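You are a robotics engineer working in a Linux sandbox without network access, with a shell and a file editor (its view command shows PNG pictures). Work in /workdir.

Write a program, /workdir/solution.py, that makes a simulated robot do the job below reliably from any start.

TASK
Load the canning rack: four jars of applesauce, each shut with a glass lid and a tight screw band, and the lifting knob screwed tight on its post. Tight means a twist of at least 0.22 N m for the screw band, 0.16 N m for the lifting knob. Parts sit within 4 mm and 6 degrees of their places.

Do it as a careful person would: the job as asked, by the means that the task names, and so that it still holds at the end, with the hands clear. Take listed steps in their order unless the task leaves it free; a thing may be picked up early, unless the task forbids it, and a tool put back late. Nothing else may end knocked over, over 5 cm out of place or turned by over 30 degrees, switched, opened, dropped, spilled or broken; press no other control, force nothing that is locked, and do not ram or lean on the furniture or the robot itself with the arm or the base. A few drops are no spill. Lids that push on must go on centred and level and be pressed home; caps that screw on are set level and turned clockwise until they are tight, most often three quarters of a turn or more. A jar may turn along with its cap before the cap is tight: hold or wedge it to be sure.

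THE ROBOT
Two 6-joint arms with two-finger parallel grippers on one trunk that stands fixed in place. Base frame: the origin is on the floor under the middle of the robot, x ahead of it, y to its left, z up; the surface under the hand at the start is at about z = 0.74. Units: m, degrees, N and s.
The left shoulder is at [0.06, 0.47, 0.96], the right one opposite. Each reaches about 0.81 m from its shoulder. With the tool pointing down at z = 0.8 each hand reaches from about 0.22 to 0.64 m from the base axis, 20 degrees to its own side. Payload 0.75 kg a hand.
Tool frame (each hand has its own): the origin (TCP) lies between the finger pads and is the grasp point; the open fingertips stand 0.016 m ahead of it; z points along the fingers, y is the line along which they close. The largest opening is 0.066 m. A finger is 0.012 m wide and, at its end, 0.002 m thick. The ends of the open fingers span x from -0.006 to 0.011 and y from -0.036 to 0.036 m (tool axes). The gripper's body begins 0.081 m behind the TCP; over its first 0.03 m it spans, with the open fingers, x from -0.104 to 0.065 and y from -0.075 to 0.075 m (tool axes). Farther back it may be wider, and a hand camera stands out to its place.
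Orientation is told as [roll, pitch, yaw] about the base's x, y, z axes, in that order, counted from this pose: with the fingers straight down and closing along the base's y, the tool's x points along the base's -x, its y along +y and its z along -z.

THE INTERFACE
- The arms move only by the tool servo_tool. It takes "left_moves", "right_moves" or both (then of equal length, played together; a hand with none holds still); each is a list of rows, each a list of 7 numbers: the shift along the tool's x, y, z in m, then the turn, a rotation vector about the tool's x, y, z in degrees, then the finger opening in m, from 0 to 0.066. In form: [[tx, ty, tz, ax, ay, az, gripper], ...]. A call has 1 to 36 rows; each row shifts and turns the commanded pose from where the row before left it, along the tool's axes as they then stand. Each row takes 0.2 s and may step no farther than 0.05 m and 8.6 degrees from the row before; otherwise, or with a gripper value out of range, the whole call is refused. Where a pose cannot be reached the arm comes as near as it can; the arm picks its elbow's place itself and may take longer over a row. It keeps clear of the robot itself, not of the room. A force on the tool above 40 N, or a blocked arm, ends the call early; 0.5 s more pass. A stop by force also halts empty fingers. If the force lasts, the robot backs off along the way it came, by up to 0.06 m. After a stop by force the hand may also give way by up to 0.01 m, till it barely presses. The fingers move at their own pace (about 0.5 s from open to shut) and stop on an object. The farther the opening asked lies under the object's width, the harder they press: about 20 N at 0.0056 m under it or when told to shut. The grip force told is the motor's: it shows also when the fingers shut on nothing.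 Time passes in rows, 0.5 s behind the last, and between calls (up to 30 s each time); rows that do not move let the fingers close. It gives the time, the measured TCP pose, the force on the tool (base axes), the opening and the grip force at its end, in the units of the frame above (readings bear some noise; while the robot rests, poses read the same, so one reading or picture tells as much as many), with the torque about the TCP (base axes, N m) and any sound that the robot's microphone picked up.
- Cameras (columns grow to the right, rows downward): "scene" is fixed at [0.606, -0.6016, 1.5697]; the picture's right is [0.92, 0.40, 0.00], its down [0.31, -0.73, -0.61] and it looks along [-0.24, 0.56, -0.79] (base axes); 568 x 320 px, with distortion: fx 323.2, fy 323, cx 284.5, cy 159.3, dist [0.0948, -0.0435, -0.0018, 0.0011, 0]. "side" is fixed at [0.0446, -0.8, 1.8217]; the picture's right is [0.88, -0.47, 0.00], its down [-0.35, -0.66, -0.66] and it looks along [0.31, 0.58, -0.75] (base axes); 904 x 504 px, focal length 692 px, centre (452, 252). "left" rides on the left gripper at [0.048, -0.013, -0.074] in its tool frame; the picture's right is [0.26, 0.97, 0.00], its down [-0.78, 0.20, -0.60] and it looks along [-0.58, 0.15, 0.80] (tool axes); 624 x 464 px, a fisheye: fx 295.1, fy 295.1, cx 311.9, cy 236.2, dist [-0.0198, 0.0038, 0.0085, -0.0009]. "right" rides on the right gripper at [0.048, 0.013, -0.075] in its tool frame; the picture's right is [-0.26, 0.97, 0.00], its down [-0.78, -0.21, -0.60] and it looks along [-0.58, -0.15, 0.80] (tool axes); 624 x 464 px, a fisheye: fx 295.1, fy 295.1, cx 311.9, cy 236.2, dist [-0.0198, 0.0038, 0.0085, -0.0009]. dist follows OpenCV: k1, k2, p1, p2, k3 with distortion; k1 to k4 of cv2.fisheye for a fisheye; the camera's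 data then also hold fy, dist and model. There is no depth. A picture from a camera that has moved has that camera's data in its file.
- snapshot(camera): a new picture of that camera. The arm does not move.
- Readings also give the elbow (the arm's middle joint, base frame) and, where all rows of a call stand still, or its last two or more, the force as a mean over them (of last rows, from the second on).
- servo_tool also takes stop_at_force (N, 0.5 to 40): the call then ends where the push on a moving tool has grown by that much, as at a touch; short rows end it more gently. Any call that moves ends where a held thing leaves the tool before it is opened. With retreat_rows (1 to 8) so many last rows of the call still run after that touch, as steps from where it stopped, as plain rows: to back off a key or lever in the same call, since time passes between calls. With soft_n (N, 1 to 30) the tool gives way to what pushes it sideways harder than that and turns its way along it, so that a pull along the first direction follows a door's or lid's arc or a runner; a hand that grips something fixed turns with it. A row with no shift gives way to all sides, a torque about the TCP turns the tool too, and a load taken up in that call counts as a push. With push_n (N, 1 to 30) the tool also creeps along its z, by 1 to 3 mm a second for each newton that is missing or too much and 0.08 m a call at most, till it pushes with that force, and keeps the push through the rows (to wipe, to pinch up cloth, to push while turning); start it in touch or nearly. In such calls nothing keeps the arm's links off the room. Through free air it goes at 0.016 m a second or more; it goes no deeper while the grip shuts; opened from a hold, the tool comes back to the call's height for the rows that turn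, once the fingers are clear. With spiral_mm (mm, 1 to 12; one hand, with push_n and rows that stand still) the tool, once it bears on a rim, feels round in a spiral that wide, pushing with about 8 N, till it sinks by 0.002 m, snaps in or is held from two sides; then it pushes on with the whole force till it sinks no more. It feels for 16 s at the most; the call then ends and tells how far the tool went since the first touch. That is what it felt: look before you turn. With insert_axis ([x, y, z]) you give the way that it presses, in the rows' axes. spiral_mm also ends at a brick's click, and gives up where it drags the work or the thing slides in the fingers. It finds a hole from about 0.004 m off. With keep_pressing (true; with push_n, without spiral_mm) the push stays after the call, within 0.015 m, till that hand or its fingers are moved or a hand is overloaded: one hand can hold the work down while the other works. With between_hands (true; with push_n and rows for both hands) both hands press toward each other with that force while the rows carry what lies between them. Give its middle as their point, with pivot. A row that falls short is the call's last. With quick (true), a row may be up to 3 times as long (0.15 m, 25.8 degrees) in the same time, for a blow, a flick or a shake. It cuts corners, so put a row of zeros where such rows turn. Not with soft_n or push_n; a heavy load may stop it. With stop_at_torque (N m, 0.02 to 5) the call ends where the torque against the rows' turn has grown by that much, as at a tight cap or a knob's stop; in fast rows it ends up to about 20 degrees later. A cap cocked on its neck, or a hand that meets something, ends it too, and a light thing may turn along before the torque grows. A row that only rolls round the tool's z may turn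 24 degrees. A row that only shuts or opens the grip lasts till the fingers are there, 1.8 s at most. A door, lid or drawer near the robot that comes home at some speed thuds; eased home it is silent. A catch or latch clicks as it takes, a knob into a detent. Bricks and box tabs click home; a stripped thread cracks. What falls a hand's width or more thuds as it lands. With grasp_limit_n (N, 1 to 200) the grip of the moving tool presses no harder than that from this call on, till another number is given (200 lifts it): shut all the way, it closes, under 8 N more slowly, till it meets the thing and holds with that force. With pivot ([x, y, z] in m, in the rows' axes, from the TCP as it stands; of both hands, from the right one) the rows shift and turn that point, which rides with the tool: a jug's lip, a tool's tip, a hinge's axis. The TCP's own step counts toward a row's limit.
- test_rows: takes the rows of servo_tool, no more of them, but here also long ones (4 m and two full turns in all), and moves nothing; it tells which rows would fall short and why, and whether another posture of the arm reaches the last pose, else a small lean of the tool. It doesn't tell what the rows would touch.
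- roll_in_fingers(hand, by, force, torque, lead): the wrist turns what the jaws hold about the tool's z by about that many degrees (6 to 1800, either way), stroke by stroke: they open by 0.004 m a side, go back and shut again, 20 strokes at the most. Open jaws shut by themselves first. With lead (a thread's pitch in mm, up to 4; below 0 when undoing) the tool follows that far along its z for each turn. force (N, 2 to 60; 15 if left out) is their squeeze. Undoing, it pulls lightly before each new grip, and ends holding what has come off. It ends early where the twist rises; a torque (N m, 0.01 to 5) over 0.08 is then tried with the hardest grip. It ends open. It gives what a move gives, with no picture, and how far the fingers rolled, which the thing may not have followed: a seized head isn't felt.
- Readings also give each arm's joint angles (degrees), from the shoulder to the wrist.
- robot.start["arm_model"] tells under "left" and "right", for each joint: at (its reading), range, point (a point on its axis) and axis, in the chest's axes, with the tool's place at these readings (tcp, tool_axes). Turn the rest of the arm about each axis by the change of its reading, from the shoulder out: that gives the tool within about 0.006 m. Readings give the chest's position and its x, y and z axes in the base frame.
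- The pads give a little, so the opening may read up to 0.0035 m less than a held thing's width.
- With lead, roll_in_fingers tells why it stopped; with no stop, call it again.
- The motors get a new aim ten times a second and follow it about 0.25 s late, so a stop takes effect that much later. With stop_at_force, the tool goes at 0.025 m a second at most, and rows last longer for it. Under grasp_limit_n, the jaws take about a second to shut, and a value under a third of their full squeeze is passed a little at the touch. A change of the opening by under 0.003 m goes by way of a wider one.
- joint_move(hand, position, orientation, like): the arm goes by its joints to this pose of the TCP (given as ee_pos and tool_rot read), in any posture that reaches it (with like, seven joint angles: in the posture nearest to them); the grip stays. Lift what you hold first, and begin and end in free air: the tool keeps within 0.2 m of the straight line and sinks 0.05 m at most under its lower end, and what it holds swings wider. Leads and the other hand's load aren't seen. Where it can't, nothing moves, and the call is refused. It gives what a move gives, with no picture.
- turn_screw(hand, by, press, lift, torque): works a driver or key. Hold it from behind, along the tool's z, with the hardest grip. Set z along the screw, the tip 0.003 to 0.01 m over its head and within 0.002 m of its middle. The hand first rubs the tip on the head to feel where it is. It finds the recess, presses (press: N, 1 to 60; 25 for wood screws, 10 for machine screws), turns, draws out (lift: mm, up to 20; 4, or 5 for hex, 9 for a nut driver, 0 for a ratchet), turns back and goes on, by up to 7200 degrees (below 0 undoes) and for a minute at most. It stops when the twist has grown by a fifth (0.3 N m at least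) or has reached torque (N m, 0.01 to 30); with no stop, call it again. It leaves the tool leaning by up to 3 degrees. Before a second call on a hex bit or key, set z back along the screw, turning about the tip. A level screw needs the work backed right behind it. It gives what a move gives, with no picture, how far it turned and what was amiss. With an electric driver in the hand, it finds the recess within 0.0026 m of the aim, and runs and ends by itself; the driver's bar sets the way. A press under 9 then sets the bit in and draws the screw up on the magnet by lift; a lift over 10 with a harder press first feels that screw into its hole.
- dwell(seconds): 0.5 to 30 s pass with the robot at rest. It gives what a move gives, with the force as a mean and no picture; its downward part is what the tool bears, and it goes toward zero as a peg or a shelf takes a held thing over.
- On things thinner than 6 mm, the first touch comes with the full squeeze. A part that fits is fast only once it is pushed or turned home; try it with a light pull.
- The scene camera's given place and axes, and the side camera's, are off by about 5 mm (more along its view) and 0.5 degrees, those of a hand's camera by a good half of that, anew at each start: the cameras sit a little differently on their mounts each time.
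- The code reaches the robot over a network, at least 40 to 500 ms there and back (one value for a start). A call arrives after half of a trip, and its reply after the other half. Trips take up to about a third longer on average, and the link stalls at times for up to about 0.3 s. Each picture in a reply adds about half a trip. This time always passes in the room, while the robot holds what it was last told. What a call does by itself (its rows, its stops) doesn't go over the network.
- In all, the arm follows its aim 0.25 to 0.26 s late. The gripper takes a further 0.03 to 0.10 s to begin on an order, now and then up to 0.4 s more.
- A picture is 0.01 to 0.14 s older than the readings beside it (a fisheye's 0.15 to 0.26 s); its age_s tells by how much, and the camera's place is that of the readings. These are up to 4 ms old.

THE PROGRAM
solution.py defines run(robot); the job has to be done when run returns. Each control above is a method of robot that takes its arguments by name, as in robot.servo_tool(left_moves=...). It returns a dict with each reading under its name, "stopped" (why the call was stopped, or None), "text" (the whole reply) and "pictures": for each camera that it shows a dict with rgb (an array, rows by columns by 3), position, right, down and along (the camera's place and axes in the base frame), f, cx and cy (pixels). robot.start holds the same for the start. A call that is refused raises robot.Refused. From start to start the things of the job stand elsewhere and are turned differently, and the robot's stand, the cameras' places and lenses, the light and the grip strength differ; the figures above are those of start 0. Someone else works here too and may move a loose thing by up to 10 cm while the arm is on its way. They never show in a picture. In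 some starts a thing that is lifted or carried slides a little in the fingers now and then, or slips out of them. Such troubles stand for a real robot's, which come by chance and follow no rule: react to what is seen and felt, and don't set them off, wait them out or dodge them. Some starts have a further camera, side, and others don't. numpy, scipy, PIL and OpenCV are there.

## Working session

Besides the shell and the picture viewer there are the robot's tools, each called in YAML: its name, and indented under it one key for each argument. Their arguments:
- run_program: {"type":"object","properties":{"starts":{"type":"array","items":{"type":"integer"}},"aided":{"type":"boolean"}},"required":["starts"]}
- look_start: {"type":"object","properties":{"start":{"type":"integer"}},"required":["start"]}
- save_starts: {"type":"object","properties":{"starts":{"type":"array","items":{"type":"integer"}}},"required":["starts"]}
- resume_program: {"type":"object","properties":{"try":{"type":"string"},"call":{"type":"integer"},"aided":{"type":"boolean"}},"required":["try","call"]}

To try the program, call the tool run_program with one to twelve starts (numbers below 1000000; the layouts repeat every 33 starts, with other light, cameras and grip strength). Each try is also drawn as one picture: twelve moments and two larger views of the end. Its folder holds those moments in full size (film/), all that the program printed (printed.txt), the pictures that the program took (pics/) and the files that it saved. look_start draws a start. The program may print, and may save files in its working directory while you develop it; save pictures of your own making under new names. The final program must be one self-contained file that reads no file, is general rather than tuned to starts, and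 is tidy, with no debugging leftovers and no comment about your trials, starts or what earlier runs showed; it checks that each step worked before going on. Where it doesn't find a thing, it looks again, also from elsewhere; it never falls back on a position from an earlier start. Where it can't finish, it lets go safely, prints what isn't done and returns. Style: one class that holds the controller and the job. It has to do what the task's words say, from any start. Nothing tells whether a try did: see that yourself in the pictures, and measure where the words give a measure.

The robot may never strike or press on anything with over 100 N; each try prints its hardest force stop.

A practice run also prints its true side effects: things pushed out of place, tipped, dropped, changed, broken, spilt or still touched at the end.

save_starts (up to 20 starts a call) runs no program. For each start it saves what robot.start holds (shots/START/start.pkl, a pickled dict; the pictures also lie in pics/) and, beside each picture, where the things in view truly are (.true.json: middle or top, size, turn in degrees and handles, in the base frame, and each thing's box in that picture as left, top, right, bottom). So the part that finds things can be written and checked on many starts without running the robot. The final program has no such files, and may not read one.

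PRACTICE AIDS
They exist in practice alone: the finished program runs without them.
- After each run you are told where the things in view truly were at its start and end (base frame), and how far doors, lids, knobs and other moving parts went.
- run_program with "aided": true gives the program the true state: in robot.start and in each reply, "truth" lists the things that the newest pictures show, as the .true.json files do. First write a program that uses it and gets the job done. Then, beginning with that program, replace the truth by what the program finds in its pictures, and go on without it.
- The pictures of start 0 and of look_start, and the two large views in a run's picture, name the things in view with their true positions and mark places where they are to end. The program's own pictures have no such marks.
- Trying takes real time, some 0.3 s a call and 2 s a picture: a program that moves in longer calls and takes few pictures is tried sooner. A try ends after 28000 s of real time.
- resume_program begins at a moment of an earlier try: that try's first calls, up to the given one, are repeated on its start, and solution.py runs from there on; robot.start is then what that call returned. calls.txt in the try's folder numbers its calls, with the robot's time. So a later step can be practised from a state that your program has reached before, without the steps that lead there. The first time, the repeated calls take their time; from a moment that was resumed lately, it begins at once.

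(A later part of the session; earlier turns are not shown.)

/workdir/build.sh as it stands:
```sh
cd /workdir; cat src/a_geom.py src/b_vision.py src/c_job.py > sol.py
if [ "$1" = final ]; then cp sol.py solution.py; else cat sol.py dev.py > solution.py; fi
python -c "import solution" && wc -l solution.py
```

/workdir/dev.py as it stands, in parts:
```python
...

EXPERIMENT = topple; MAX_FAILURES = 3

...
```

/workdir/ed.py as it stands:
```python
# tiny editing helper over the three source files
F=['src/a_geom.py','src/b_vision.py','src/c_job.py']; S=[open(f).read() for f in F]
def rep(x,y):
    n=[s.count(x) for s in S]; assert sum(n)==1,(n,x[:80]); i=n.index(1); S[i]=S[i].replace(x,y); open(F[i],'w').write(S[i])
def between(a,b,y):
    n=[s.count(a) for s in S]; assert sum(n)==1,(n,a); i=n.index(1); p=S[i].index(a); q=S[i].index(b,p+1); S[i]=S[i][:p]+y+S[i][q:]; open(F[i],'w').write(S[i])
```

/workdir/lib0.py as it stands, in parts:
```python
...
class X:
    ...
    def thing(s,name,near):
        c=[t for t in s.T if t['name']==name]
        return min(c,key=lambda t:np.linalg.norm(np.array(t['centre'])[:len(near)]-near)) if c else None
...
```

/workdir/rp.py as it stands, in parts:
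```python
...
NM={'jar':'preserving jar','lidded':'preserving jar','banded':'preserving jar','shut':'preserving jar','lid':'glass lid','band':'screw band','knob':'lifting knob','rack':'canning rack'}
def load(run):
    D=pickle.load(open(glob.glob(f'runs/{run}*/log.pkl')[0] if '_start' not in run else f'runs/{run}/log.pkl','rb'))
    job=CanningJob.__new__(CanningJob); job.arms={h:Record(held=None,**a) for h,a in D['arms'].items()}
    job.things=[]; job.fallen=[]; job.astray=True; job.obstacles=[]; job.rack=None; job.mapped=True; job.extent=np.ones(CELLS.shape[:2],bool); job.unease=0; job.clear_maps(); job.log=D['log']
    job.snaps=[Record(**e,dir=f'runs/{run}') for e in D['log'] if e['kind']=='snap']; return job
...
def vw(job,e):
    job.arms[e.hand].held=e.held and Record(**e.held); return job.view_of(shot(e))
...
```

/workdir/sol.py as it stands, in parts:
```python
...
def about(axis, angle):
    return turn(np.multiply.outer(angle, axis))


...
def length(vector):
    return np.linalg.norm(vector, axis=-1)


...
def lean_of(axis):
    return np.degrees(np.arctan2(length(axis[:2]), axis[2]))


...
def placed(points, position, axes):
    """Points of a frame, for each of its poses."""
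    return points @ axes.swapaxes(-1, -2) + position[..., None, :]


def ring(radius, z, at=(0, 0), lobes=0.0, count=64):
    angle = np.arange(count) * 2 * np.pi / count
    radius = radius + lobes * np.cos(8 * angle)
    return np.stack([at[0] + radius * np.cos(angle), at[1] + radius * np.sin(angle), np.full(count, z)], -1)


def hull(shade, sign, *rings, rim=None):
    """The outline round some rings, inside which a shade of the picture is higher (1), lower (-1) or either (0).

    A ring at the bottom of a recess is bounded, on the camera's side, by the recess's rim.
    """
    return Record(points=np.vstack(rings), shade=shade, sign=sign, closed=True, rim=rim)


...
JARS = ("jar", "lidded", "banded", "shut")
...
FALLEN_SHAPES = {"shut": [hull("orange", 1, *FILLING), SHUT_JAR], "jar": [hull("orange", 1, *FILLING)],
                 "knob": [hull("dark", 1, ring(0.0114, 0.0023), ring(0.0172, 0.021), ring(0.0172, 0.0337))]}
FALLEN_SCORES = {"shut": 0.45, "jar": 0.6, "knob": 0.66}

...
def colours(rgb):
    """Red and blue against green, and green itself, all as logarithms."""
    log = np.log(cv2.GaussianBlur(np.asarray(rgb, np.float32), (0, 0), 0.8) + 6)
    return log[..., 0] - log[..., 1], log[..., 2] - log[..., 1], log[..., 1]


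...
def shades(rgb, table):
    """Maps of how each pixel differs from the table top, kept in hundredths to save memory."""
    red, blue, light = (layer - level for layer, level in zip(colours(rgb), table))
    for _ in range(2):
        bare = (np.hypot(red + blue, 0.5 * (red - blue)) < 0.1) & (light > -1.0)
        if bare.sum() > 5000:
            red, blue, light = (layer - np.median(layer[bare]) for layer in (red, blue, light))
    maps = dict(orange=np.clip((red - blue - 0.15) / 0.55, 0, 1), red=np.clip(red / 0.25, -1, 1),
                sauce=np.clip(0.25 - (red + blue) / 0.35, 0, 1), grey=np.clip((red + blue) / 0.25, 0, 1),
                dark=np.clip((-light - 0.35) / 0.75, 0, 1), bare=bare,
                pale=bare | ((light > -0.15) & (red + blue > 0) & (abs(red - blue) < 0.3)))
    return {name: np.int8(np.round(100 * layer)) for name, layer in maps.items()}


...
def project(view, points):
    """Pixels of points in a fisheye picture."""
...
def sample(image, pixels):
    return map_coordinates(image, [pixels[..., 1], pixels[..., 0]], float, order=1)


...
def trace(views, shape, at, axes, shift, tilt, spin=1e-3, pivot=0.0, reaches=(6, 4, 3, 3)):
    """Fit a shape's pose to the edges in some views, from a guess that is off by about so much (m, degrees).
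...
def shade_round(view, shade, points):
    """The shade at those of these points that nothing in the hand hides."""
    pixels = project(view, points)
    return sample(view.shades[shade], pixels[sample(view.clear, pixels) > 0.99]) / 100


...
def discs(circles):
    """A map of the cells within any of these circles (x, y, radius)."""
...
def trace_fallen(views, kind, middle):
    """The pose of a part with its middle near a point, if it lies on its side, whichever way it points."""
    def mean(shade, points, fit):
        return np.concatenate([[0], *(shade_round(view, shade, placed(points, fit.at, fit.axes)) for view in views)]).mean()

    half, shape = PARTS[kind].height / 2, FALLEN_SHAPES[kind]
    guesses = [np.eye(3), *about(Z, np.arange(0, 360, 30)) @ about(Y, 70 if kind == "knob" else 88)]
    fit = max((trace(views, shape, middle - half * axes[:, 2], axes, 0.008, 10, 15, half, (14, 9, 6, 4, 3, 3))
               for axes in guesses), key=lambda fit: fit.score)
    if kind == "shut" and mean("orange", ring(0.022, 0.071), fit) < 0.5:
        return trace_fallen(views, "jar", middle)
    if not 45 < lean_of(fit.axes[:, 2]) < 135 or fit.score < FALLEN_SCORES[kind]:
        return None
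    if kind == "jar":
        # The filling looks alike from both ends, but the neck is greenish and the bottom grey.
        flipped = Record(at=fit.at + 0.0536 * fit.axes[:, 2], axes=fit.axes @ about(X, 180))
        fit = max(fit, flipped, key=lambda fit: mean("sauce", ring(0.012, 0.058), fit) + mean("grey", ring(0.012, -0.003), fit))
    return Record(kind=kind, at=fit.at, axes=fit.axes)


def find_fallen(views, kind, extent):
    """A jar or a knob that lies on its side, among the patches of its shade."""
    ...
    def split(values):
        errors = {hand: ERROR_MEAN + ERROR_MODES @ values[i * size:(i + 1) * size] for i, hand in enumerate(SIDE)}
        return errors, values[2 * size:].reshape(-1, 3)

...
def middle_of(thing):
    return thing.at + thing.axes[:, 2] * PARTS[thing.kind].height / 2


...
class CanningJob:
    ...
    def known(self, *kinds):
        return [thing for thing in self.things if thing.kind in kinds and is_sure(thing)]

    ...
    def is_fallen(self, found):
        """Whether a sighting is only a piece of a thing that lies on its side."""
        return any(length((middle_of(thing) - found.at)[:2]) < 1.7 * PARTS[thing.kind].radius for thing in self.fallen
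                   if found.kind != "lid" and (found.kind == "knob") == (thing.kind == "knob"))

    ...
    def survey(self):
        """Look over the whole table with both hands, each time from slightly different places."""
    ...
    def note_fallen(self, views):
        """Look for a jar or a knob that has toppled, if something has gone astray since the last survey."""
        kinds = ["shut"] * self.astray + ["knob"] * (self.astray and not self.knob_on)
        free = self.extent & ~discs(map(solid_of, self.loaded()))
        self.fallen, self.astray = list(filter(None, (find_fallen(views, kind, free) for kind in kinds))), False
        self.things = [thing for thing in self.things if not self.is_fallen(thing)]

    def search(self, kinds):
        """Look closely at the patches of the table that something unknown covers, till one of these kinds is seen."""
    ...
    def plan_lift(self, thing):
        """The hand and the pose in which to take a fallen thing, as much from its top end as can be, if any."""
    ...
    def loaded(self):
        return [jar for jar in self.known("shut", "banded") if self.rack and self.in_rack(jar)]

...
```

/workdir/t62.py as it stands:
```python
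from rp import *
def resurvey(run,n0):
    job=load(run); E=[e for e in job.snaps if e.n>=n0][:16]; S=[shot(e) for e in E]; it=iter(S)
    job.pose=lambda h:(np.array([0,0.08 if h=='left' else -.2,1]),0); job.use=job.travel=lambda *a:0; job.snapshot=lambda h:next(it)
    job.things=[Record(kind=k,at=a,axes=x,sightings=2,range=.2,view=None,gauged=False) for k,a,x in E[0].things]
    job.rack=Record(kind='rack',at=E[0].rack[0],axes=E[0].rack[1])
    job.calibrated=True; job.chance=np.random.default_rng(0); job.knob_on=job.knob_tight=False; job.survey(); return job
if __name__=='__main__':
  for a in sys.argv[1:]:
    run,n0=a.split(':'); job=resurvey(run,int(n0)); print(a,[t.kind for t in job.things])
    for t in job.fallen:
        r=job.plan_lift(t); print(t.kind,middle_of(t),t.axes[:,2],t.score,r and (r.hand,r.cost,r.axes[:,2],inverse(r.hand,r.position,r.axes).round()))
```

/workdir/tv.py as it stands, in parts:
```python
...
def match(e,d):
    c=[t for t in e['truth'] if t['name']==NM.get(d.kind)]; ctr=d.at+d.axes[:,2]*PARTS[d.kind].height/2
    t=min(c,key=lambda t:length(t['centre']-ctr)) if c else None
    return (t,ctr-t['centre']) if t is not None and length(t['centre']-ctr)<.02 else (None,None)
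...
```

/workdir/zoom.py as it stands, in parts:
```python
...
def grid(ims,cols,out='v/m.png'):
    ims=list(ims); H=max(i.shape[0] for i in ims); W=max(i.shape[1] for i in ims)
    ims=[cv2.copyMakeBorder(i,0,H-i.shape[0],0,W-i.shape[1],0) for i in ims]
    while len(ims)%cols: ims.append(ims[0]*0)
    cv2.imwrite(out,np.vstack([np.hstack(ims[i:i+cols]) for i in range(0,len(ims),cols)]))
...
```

```bash
cd /workdir && python - <<'E'
from ed import *
rep('''"knob": [hull("dark", 1, ring(0.0114, 0.0023), ring(0.0172, 0.021), ring(0.0172, 0.0337))]}
FALLEN_SCORES = {"shut": 0.45, "jar": 0.6, "knob": 0.66}''','''"knob": [hull("dark", 1, ring(0.011, 0.001), ring(0.011, 0.014)),
                          hull("dark", 1, ring(0.011, 0.014), ring(0.0172, 0.021), ring(0.0172, 0.0337))]}
FALLEN_SCORES = {"shut": 0.45, "jar": 0.6, "knob": 0.48}''')
rep('''    guesses = [np.eye(3), *about(Z, np.arange(0, 360, 30)) @ about(Y, 70 if kind == "knob" else 88)]
    fit = max((trace(views, shape, middle - half * axes[:, 2], axes, 0.008, 10, 15, half, (14, 9, 6, 4, 3, 3))
               for axes in guesses), key=lambda fit: fit.score)''','''    guesses = [np.eye(3), about(X, 180), *about(Z, np.arange(0, 360, 30)) @ about(Y, 85)]
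    shift = 0.008, 0.008, 0.002 if kind == "knob" else 0.008
    fit = max((trace(views, shape, middle - half * axes[:, 2], axes, shift, 10, 15, half, (14, 9, 6, 4, 3, 3))
               for axes in guesses), key=lambda fit: fit.score)''')
E
cat > t72.py <<'E'
from t71 import *
def mean(views,shade,points,fit): return np.concatenate([[0], *(shade_round(view, shade, placed(points, fit.at, fit.axes)) for view in views)]).mean()
ims=[]
for c in C:
    if c.kind!='jar' or not c.T: continue
    f=trace_fallen(c.views,'jar',np.array(c.T['centre']))
    g=Record(at=f.at+.0536*f.axes[:,2],axes=f.axes@about(X,180))
    if length(middle_of(f)-c.T['centre'])>.008: f,g=g,f; print('WRONG')
    print(c.run,*['%.2f/%.2f'%(mean([v],'sauce',ring(.012,.058),f)-mean([v],'sauce',ring(.012,.058),g),mean([v],'grey',ring(.012,-.003),f)-mean([v],'grey',ring(.012,-.003),g)) for v in c.views])
    if c.run in('211','198','205','227'): ims+=[big(v,FALLEN_SHAPES['jar'],f.at,f.axes,'%s t%d'%(c.run,c.T['tilt']),half=85,k=1.5,ctr=.034) for v in c.views]
grid(ims,6)
E
python t72.py
```

```text
198 0.59/0.61 -0.12/0.00 0.07/-0.02
201 -0.15/0.03 0.44/0.23 0.15/-0.02
205 -0.44/-0.15 0.46/0.39 -0.14/-0.02
208 -0.33/-0.02 0.43/0.72 -0.05/0.04
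WRONG
211 -0.31/-0.06 0.06/-0.09 -0.09/-0.07
214 0.25/0.58 -0.10/-0.01 -0.02/-0.00
217 -0.36/-0.12 0.56/0.38 -0.00/-0.01
223 -0.27/-0.06 0.63/0.37 0.20/-0.01
226 0.56/0.59 -0.23/-0.02 0.13/0.01
227 0.45/0.72 -0.15/-0.01 -0.06/-0.01
230 -0.06/0.36 -0.12/-0.00 0.02/0.00
```

View /workdir/v/m.png

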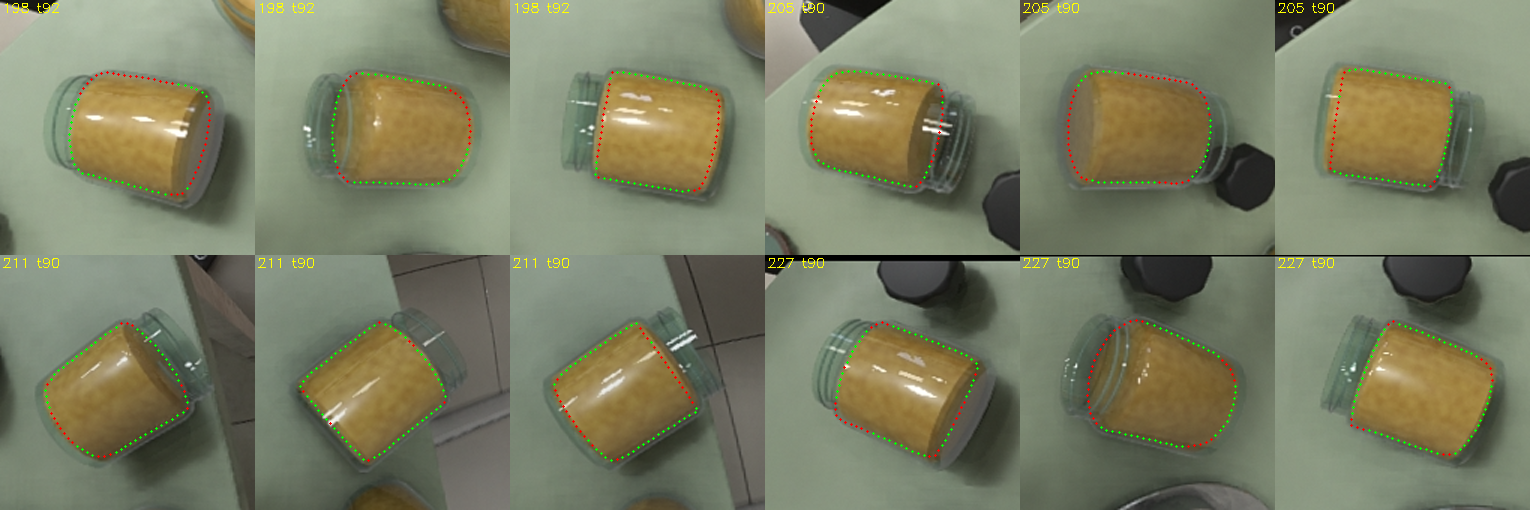

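```bash
cd /workdir && cat > t73.py <<'E'
from t31 import *
from multiprocessing import Pool
import re
def mean(views,shade,points,fit): return np.concatenate([[0], *(shade_round(view, shade, placed(points, fit.at, fit.axes)) for view in views)]).mean()
NECK=np.vstack([ring(r,z,count=16) for r in(.008,.016) for z in (.058,.061,.064,.067)])
def one(d):
    job=load(d[5:]); out=[]
    L=open(d+'/ev.txt').read().split('\n')
    for l in L:
        m=re.match(r"\s*(\d+)\s+\d+\s+(stand_up jar|fallen \[\('jar)",l)
        if not m: continue
        n=int(m[1]); close=m[2][0]=='s'
        E=[e for e in job.snaps if e.n>n][:3] if close else [e for e in job.snaps if e.n<=n][-16:]
        T=[t for e in E for t in e.truth if t['name']==NM['jar'] and 60<t['tilt']<120]
        if not T: continue
        c=np.array(T[-1]['centre']); V=[vw(job,e) for e in E]
        V=sorted([v for v in V if sample(v.clear,project(v,c[None]))[0]>.99],key=lambda v:length(v.eye-c))[:5]
        f=V and trace_fallen(V,'jar',c)
        if not f: continue
        g=Record(at=f.at+.0536*f.axes[:,2],axes=f.axes@about(X,180))
        if length(middle_of(f)-c)>length(g.at+.034*g.axes[:,2]-c): f,g=g,f
        for v in V:
            l_=colours(v.rgb)[2]; v.shades['rough']=np.int8(100*np.clip(abs(l_-cv2.GaussianBlur(l_,(0,0),2))/.06,0,1))
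        D=lambda s,P:mean(V,s,P,f)-mean(V,s,P,g)
        out.append((d[-3:],n,close,D('sauce',ring(.012,.058)),D('grey',ring(.012,-.003)),D('rough',NECK),D('rough',ring(.012,.064)),D('bare',ring(.012,.064))))
    return out
if __name__=='__main__':
    R=sum(Pool(2).map(one,sorted(glob.glob('runs/03[67]_*')),1),[])
    A=np.array([r[3:] for r in R]); print(len(A))
    for name,x in (('old',A[:,0]+A[:,1]),('rough',A[:,2]),('rough2',A[:,3]),('notbare',-A[:,4]),('all',A[:,0]+A[:,1]+2*A[:,3]),('all3',A[:,0]+A[:,1]+3*A[:,2])): print(name,'mean %.2f sd %.2f'%(x.mean(),x.std()),np.sort(x)[:5].round(2))
E
time python t73.py
```

```text
61
old mean 0.25 sd 0.14 [-0.26 -0.19  0.03  0.04  0.06]
rough mean 0.19 sd 0.15 [-0.12 -0.09 -0.09 -0.05 -0.02]
rough2 mean 0.23 sd 0.18 [-0.11 -0.08 -0.07 -0.06 -0.04]
notbare mean 0.15 sd 0.22 [-0.27 -0.27 -0.2  -0.18 -0.14]
all mean 0.71 sd 0.36 [0.06 0.11 0.15 0.18 0.19]
all3 mean 0.81 sd 0.44 [-0.01  0.    0.05  0.08  0.11]
real	0m24.414s
user	0m40.482s
sys	0m0.990s
```

```bash
cd /workdir && python - <<'E'
from ed import *
rep('''                dark=np.clip((-light - 0.35) / 0.75, 0, 1), bare=bare,
''','''                dark=np.clip((-light - 0.35) / 0.75, 0, 1), bare=bare,
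                rough=np.clip(abs(light - cv2.GaussianBlur(light, (0, 0), 2)) / 0.06, 0, 1),
''')
rep('''        # The filling looks alike from both ends, but the neck is greenish and the bottom grey.
        flipped = Record(at=fit.at + 0.0536 * fit.axes[:, 2], axes=fit.axes @ about(X, 180))
        fit = max(fit, flipped, key=lambda fit: mean("sauce", ring(0.012, 0.058), fit) + mean("grey", ring(0.012, -0.003), fit))
''','''        # The filling looks alike from both ends, but the neck is greenish and ribbed, and the bottom grey.
        cues = ("sauce", 0.058, 1), ("rough", 0.064, 2), ("grey", -0.003, 1)
        flipped = Record(at=fit.at + 0.0536 * fit.axes[:, 2], axes=fit.axes @ about(X, 180))
        fit = max(fit, flipped, key=lambda fit: sum(weight * mean(shade, ring(0.012, z), fit) for shade, z, weight in cues))
''')
E
cat > t74.py <<'E'
from t62 import *
from multiprocessing import Pool
import re
def one(a):
    run,n=a; job=load(run); E=[e for e in job.snaps if e.n<=n][-16:]
    T=[t for e in E for t in e.truth if t['centre'][2]>.7 and t['name'] in('preserving jar','lifting knob')]
    job=resurvey(run,E[0].n); s='%s:%d jars %d knobs %d true %s| '%(run[-3:],n,len(job.known(*JARS)),len(job.known('knob')),{t['name'][-3:]:t['tilt'] for t in T if t['tilt']>40})
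    for t in job.fallen:
        r=job.plan_lift(t); c=t.at+t.axes[:,2]*(.017 if t.kind=='knob' else .034); u=min(T,key=lambda u:length(c-u['centre']))
        s+='%s err%.0f t%d/%d %s; '%(t.kind,1000*length(c-u['centre']),lean_of(t.axes[:,2]),u['tilt'],r and 'c%.0f'%r.cost)
    return s
if __name__=='__main__':
    A=[(d[5:],int(l.split()[0])) for d in sorted(glob.glob('runs/037_*')) for l in [l for l in open(d+'/ev.txt') if ' fallen [' in l][1:4]]
    print('\n'.join(Pool(2).map(one,A,1)))
E
time python t74.py
```

```text
198:87 jars 3 knobs 1 true {'jar': 92}| jar err5 t92/92 c0; 
198:175 jars 4 knobs 0 true {'nob': 180}| 
198:220 jars 4 knobs 0 true {'nob': 180}| 
201:88 jars 3 knobs 1 true {'jar': 90}| jar err2 t86/90 c5; 
201:179 jars 4 knobs 0 true {'nob': 69}| knob err1 t67/69 c1; 
201:226 jars 4 knobs 0 true {'nob': 69}| knob err1 t68/69 c2; 
205:87 jars 3 knobs 1 true {'jar': 90}| jar err3 t86/90 c0; knob err494 t91/0 None; 
205:174 jars 4 knobs 1 true {}| knob err493 t90/0 None; 
205:217 jars 4 knobs 1 true {}| knob err480 t86/0 None; 
208:85 jars 3 knobs 1 true {'jar': 90}| jar err2 t95/90 c2; 
208:174 jars 4 knobs 0 true {'nob': 95}| jar err765 t92/95 c0; knob err1 t93/95 c3; 
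208:223 jars 4 knobs 0 true {'nob': 95}| knob err0 t93/95 c3; 
211:86 jars 3 knobs 1 true {'jar': 90}| jar err2 t83/90 c0; 
211:152 jars 4 knobs 1 true {'jar': 180}| 
211:206 jars 4 knobs 0 true {'jar': 180, 'nob': 71}| knob err1 t70/71 c12; 
214:85 jars 3 knobs 1 true {'jar': 92}| jar err5 t83/92 c5; knob err419 t81/92 None; 
214:171 jars 4 knobs 0 true {'nob': 71}| knob err1 t75/71 None; 
214:434 jars 3 knobs 1 true {'jar': 89}| shut err3 t83/89 c2; 
217:85 jars 3 knobs 1 true {'jar': 90}| jar err4 t85/90 c0; 
217:170 jars 4 knobs 0 true {'nob': 95}| knob err1 t94/95 c3; 
217:215 jars 4 knobs 0 true {'nob': 95}| knob err2 t92/95 c3; 
220:95 jars 4 knobs 1 true {}| 
220:290 jars 3 knobs 1 true {'jar': 90}| shut err6 t77/90 c0; 
223:87 jars 3 knobs 1 true {'jar': 92}| jar err3 t94/92 c0; 
223:171 jars 4 knobs 0 true {'nob': 95}| knob err1 t90/95 None; 
223:216 jars 4 knobs 0 true {'nob': 95}| knob err1 t91/95 None; 
226:85 jars 3 knobs 1 true {'jar': 90}| jar err3 t98/90 c3; knob err502 t76/0 None; 
226:342 jars 4 knobs 1 true {}| 
226:395 jars 4 knobs 0 true {'nob': 180}| knob err326 t76/0 None; 
227:87 jars 3 knobs 1 true {'jar': 90}| jar err4 t87/90 c11; 
227:153 jars 4 knobs 1 true {}| 
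227:208 jars 4 knobs 1 true {'nob': 180}| 
230:90 jars 3 knobs 1 true {'jar': 88}| jar err5 t84/88 c0; knob err439 t76/0 None; 
230:178 jars 4 knobs 0 true {'nob': 95}| knob err3 t94/95 None; 
230:811 jars 3 knobs 1 true {'jar': 90}| shut err3 t85/90 c0; 
real	6m39.686s
user	12m11.063s
sys	0m2.017s
```

```bash
cd /workdir && python - <<'E'
from ed import *
between('''    def note_fallen(self, views):''','''    def search(self, kinds):''','''    def note_fallen(self, views):
        """Look for a jar or a knob that has toppled, if something has gone astray since the last survey.

        Where none seems to be missing, it can only be one that is taken for upright.
        """
        for kind, upright, count in (("shut", self.known(*JARS), 4), ("knob", self.known("knob"), 1)):
            if self.astray and not (kind == "knob" and self.knob_on):
                free = self.extent if len(upright) < count else discs([(*thing.at[:2], 0.045) for thing in upright])
                self.fallen += filter(None, [find_fallen(views, kind, free & ~discs(map(solid_of, self.loaded())))])
        self.things, self.astray = [thing for thing in self.things if not self.is_fallen(thing)], False

''')
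E
grep -n "rough\|FALLEN_SCORES = " src/*.py; cat > t75.py <<'E'
from t74 import *
A=[('037_start'+a.split(':')[0],int(a.split(':')[1])) for a in sys.argv[1:]]
print('\n'.join(Pool(2).map(one,A,1)))
E
time python t75.py 205:174 208:174 226:85 201:179; sed -n 1,177p src/a_geom.py
```

```text
src/a_geom.py:120:    """The steps through some postures, made shorter where the elbow is nearly straight and the joints would race."""
src/b_vision.py:82:FALLEN_SCORES = {"shut": 0.45, "jar": 0.6, "knob": 0.48}
src/b_vision.py:121:                rough=np.clip(abs(light - cv2.GaussianBlur(light, (0, 0), 2)) / 0.06, 0, 1),
src/b_vision.py:367:    # A place is solid if no picture shows the table through it, though several ought to.
src/b_vision.py:369:        looks = through = 0
src/b_vision.py:373:            looks, through = looks + clear * on_map(table, behind), through + pale
src/b_vision.py:374:        solid = ring_mean(np.float32((looks > 1.5) & (through < 0.5)), 0, 0.006) > 0.95
src/b_vision.py:410:        cues = ("sauce", 0.058, 1), ("rough", 0.064, 2), ("grey", -0.003, 1)
src/c_job.py:174:        """Lead the joints through their friction along some postures, and learn a share of the final miss."""
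src/c_job.py:440:        Nothing is seen through a jar, and only its sauce, seen from the side, tells a capped jar from a loose cap.
205:174 jars 4 knobs 1 true {}| 
208:174 jars 4 knobs 0 true {'nob': 95}| knob err1 t93/95 c3; 
226:85 jars 3 knobs 1 true {'jar': 90}| jar err3 t98/90 c3; 
201:179 jars 4 knobs 0 true {'nob': 69}| knob err1 t67/69 c1; 
"""Shut four jars with lid and band, load them into the canning rack and screw on its knob.

The hand cameras find everything. The first round of pictures also calibrates both arms, so that
every pose below is a true pose and not a motor reading. The job then runs as a loop that picks its
next step from what was last seen; a step that fails is left safely and planned again.
"""
from itertools import product
from types import SimpleNamespace as Record

import cv2
import numpy as np
from scipy.ndimage import map_coordinates
from scipy.optimize import least_squares
from scipy.spatial.transform import Rotation

X, Y, Z = np.eye(3)
TABLE = 0.74
# The front edge and the top of the platform that bears the arms.
PLATFORM = 0.175, 0.833
SIDE = {"left": 1, "right": -1}

# The arms. Joint angles are in degrees: waist, shoulder, elbow, forearm roll, wrist pitch and roll.
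DOWN = np.diag([-1.0, 1.0, -1.0])
UPPER_ARM, FOREARM, HAND = 0.3059, 0.300, 0.1997
OPEN = 0.066
# An arm's error: six joint offsets, the shift of its base (mm) and two tilts of its camera.
ERROR_MEAN = np.array([0, -0.88, 0.49, 0, 0, 0, -1.3, 0, -1.5, 0, 0])
ERROR_MODES = np.diag([0.2, 0.3, 0.3, 2.5, 1.4, 2.5, 2.0, 1.6, 1.8, 0.2, 0.2])
ERROR_MODES[[0, 7, 6], [3, 3, 4]] = -0.82, -1.3, 3.8


def turn(vector):
    """Rotation matrices of rotation vectors given in degrees."""
    vector = np.asarray(vector, float)
    matrices = Rotation.from_rotvec(vector.reshape(-1, 3), degrees=True).as_matrix()
    return matrices.reshape(vector.shape + (3,))


def about(axis, angle):
    return turn(np.multiply.outer(angle, axis))


def turn_of(matrix):
    return Rotation.from_matrix(matrix).as_rotvec(degrees=True)


def length(vector):
    return np.linalg.norm(vector, axis=-1)


def unit(vector):
    return vector / (length(vector)[..., None] + 1e-12)


def wrap(angle):
    return (angle + 180) % 360 - 180


def lean_of(axis):
    return np.degrees(np.arctan2(length(axis[:2]), axis[2]))


def leaning(axis, most=180):
    """The smallest rotation that takes the vertical to this axis, or toward it by so many degrees."""
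    return turn(unit(np.cross(Z, axis)) * min(lean_of(axis), most))


def shoulder(hand):
    return np.array([0.06, 0.47 * SIDE[hand], 0.9602])


def nearer_hand(point):
    return "left" if point[1] > 0 else "right"


def bearing(hand, point):
    offset = point - shoulder(hand)
    return np.degrees(np.arctan2(offset[..., 1], offset[..., 0]))


def pointing(yaw, tilt=0.0):
    """Tool axes with the fingers closing level, tilted forward from straight down."""
    return about(Z, yaw) @ about(-Y, tilt) @ DOWN


def forward(hand, q):
    """Tool position and axes at these joint angles."""
    waist = about(Z, q[..., 0])
    upper = waist @ about(Y, q[..., 1] - 90)
    fore = upper @ about(Y, q[..., 2])
    wrist = fore @ about(X, q[..., 3]) @ about(Y, q[..., 4]) @ about(X, q[..., 5])
    position = shoulder(hand) + UPPER_ARM * upper[..., 0] + FOREARM * fore[..., 0] + HAND * wrist[..., 0]
    return position, wrist[..., ::-1] * [-1, 1, 1]


def inverse(hand, position, axes, bend=1):
    """Joint angles for a tool pose, with the wrist bent down (bend 1) or up (bend -1)."""
    arm = position - HAND * axes[..., 2] - shoulder(hand)
    span = length(arm)
    elbow = np.arccos(np.clip((span**2 - UPPER_ARM**2 - FOREARM**2) / (2 * UPPER_ARM * FOREARM), -1, 1))
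    rise = np.arcsin(arm[..., 2] / span) + np.arctan2(FOREARM * np.sin(elbow), UPPER_ARM + FOREARM * np.cos(elbow))
    waist = np.arctan2(arm[..., 1], arm[..., 0])
    fore = about(Z, np.degrees(waist)) @ about(Y, np.degrees(elbow - rise))
    m = fore.swapaxes(-1, -2) @ (axes[..., ::-1] * [1, 1, -1])
    wrist = (np.arctan2(bend * m[..., 1, 0], -bend * m[..., 2, 0]),
             bend * np.arccos(np.clip(m[..., 0, 0], -1, 1)),
             np.arctan2(bend * m[..., 0, 1], bend * m[..., 0, 2]))
    return np.degrees(np.stack([waist, np.pi / 2 - rise, elbow, *wrist], -1))


def reachable(q, bold=False):
    """Whether a posture keeps well off the joints' limits and the wrist's singularity."""
    least, most = np.array([[-120, -30, 26, -70, 12, -150], [120, 78, 140, 70, 120, 150]])
    if bold:
        least, most = least - [0, 0, 10, 30, 0, 18], most + [0, 10, 0, 30, 0, 18]
    return ((q > least) & (q < most)).all(-1)


def paced(postures):
    """The steps through some postures, made shorter where the elbow is nearly straight and the joints would race."""
    return np.vstack([np.linspace(a, b, int(8 * abs(b - a)[1:3].max() / max(min(a[2], b[2]), 10)) + 2)[1:]
                      for a, b in zip(postures, postures[1:])])


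def tipped(hand, position, axes, angle):
    """These axes, tilted further away from the shoulder."""
    return about(about(Z, bearing(hand, position)) @ -Y, angle) @ axes


def within_reach(hand, position, axes):
    """These axes, tipped as far as the arm needs to get there."""
    options = tipped(hand, position, axes, np.arange(70))
    return options[np.argmax(inverse(hand, position, options)[:, 2] > 24)]


def levers(q):
    """How far the upper arm, the forearm and the hand stand out against gravity."""
    return np.sin(np.radians(np.cumsum(q[..., [1, 2, 4]], -1)))


def joint_error(q, error):
    """True joint angles less the read ones: fixed offsets and the links' sag."""
    sag = np.array([[0, 0.40, 0, 0, 0, 0], [0, 0.20, -0.26, 0, 0, 0], [0, 0.07, -0.09, 0, 0.2, 0]])
    return error[:6] + levers(q) @ sag


def true_pose(hand, q, error):
    position, axes = forward(hand, q + joint_error(q, error))
    return position + error[6:9] / 1000, axes


def friction_band(q):
    """Middle and half width of the band within which the joints trail their command."""
    load = levers(q) @ [0.55 * UPPER_ARM, 0.3 * FOREARM, 0.1 * HAND]
    low = np.array([-0.18, 2 * load, -0.1, -0.17, -0.28, -0.18])
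    high = np.array([0.18, 0.8 + 9 * load, 0.95, 0.17, 0.28, 0.18])
    return (high + low) / 2, (high - low) / 2


def hand_points(opening):
    """Points on the fingers and on the gripper's body, in the tool frame."""
    points = []
    for back in np.arange(0, 0.09, 0.0125):
        outer = opening / 2 + min(0.002 + 0.48 * back, 0.042)
        points += [(x, side * y, 0.016 - back) for x in (-0.006 - 0.25 * back, 0.011 + 0.17 * back)
                   for y in (opening / 2, outer) for side in (1, -1)]
    for z in (-0.081, -0.111):
        points += [(x, y, z) for x in (-0.035, 0, 0.035) for y in np.linspace(-0.075, 0.075, 7)]
        points += [(x, y, z) for x in (-0.104, -0.082, -0.06, 0.05, 0.065) for y in (-0.027, 0, 0.027)]
    points += product((-0.035, 0.035), (-0.03, 0, 0.03), (-0.14, -0.17, -0.2, -0.23))
    return np.array(points + [(0.053, y, -0.07) for y in (-0.018, 0.018)])


def placed(points, position, axes):
    """Points of a frame, for each of its poses."""
    return points @ axes.swapaxes(-1, -2) + position[..., None, :]

real	0m37.581s
user	1m9.081s
sys	0m0.542s
```

```bash
cd /workdir && sed -i 's/^EXPERIMENT = topple; MAX_FAILURES = 3/EXPERIMENT = None; MAX_FAILURES = 12/' dev.py && sh build.sh && rm -rf bak/src_ctx11 && cp -r src bak/src_ctx11 && rm -f /tmp/c70.pkl; df -h /workdir | tail -1; free -m | head -2
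```

```text
2020 solution.py
/dev/vda        252G  9.2G   72G  12% /
               total        used        free      shared  buff/cache   available
Mem:            3984         430        3359          13         453        3554
```

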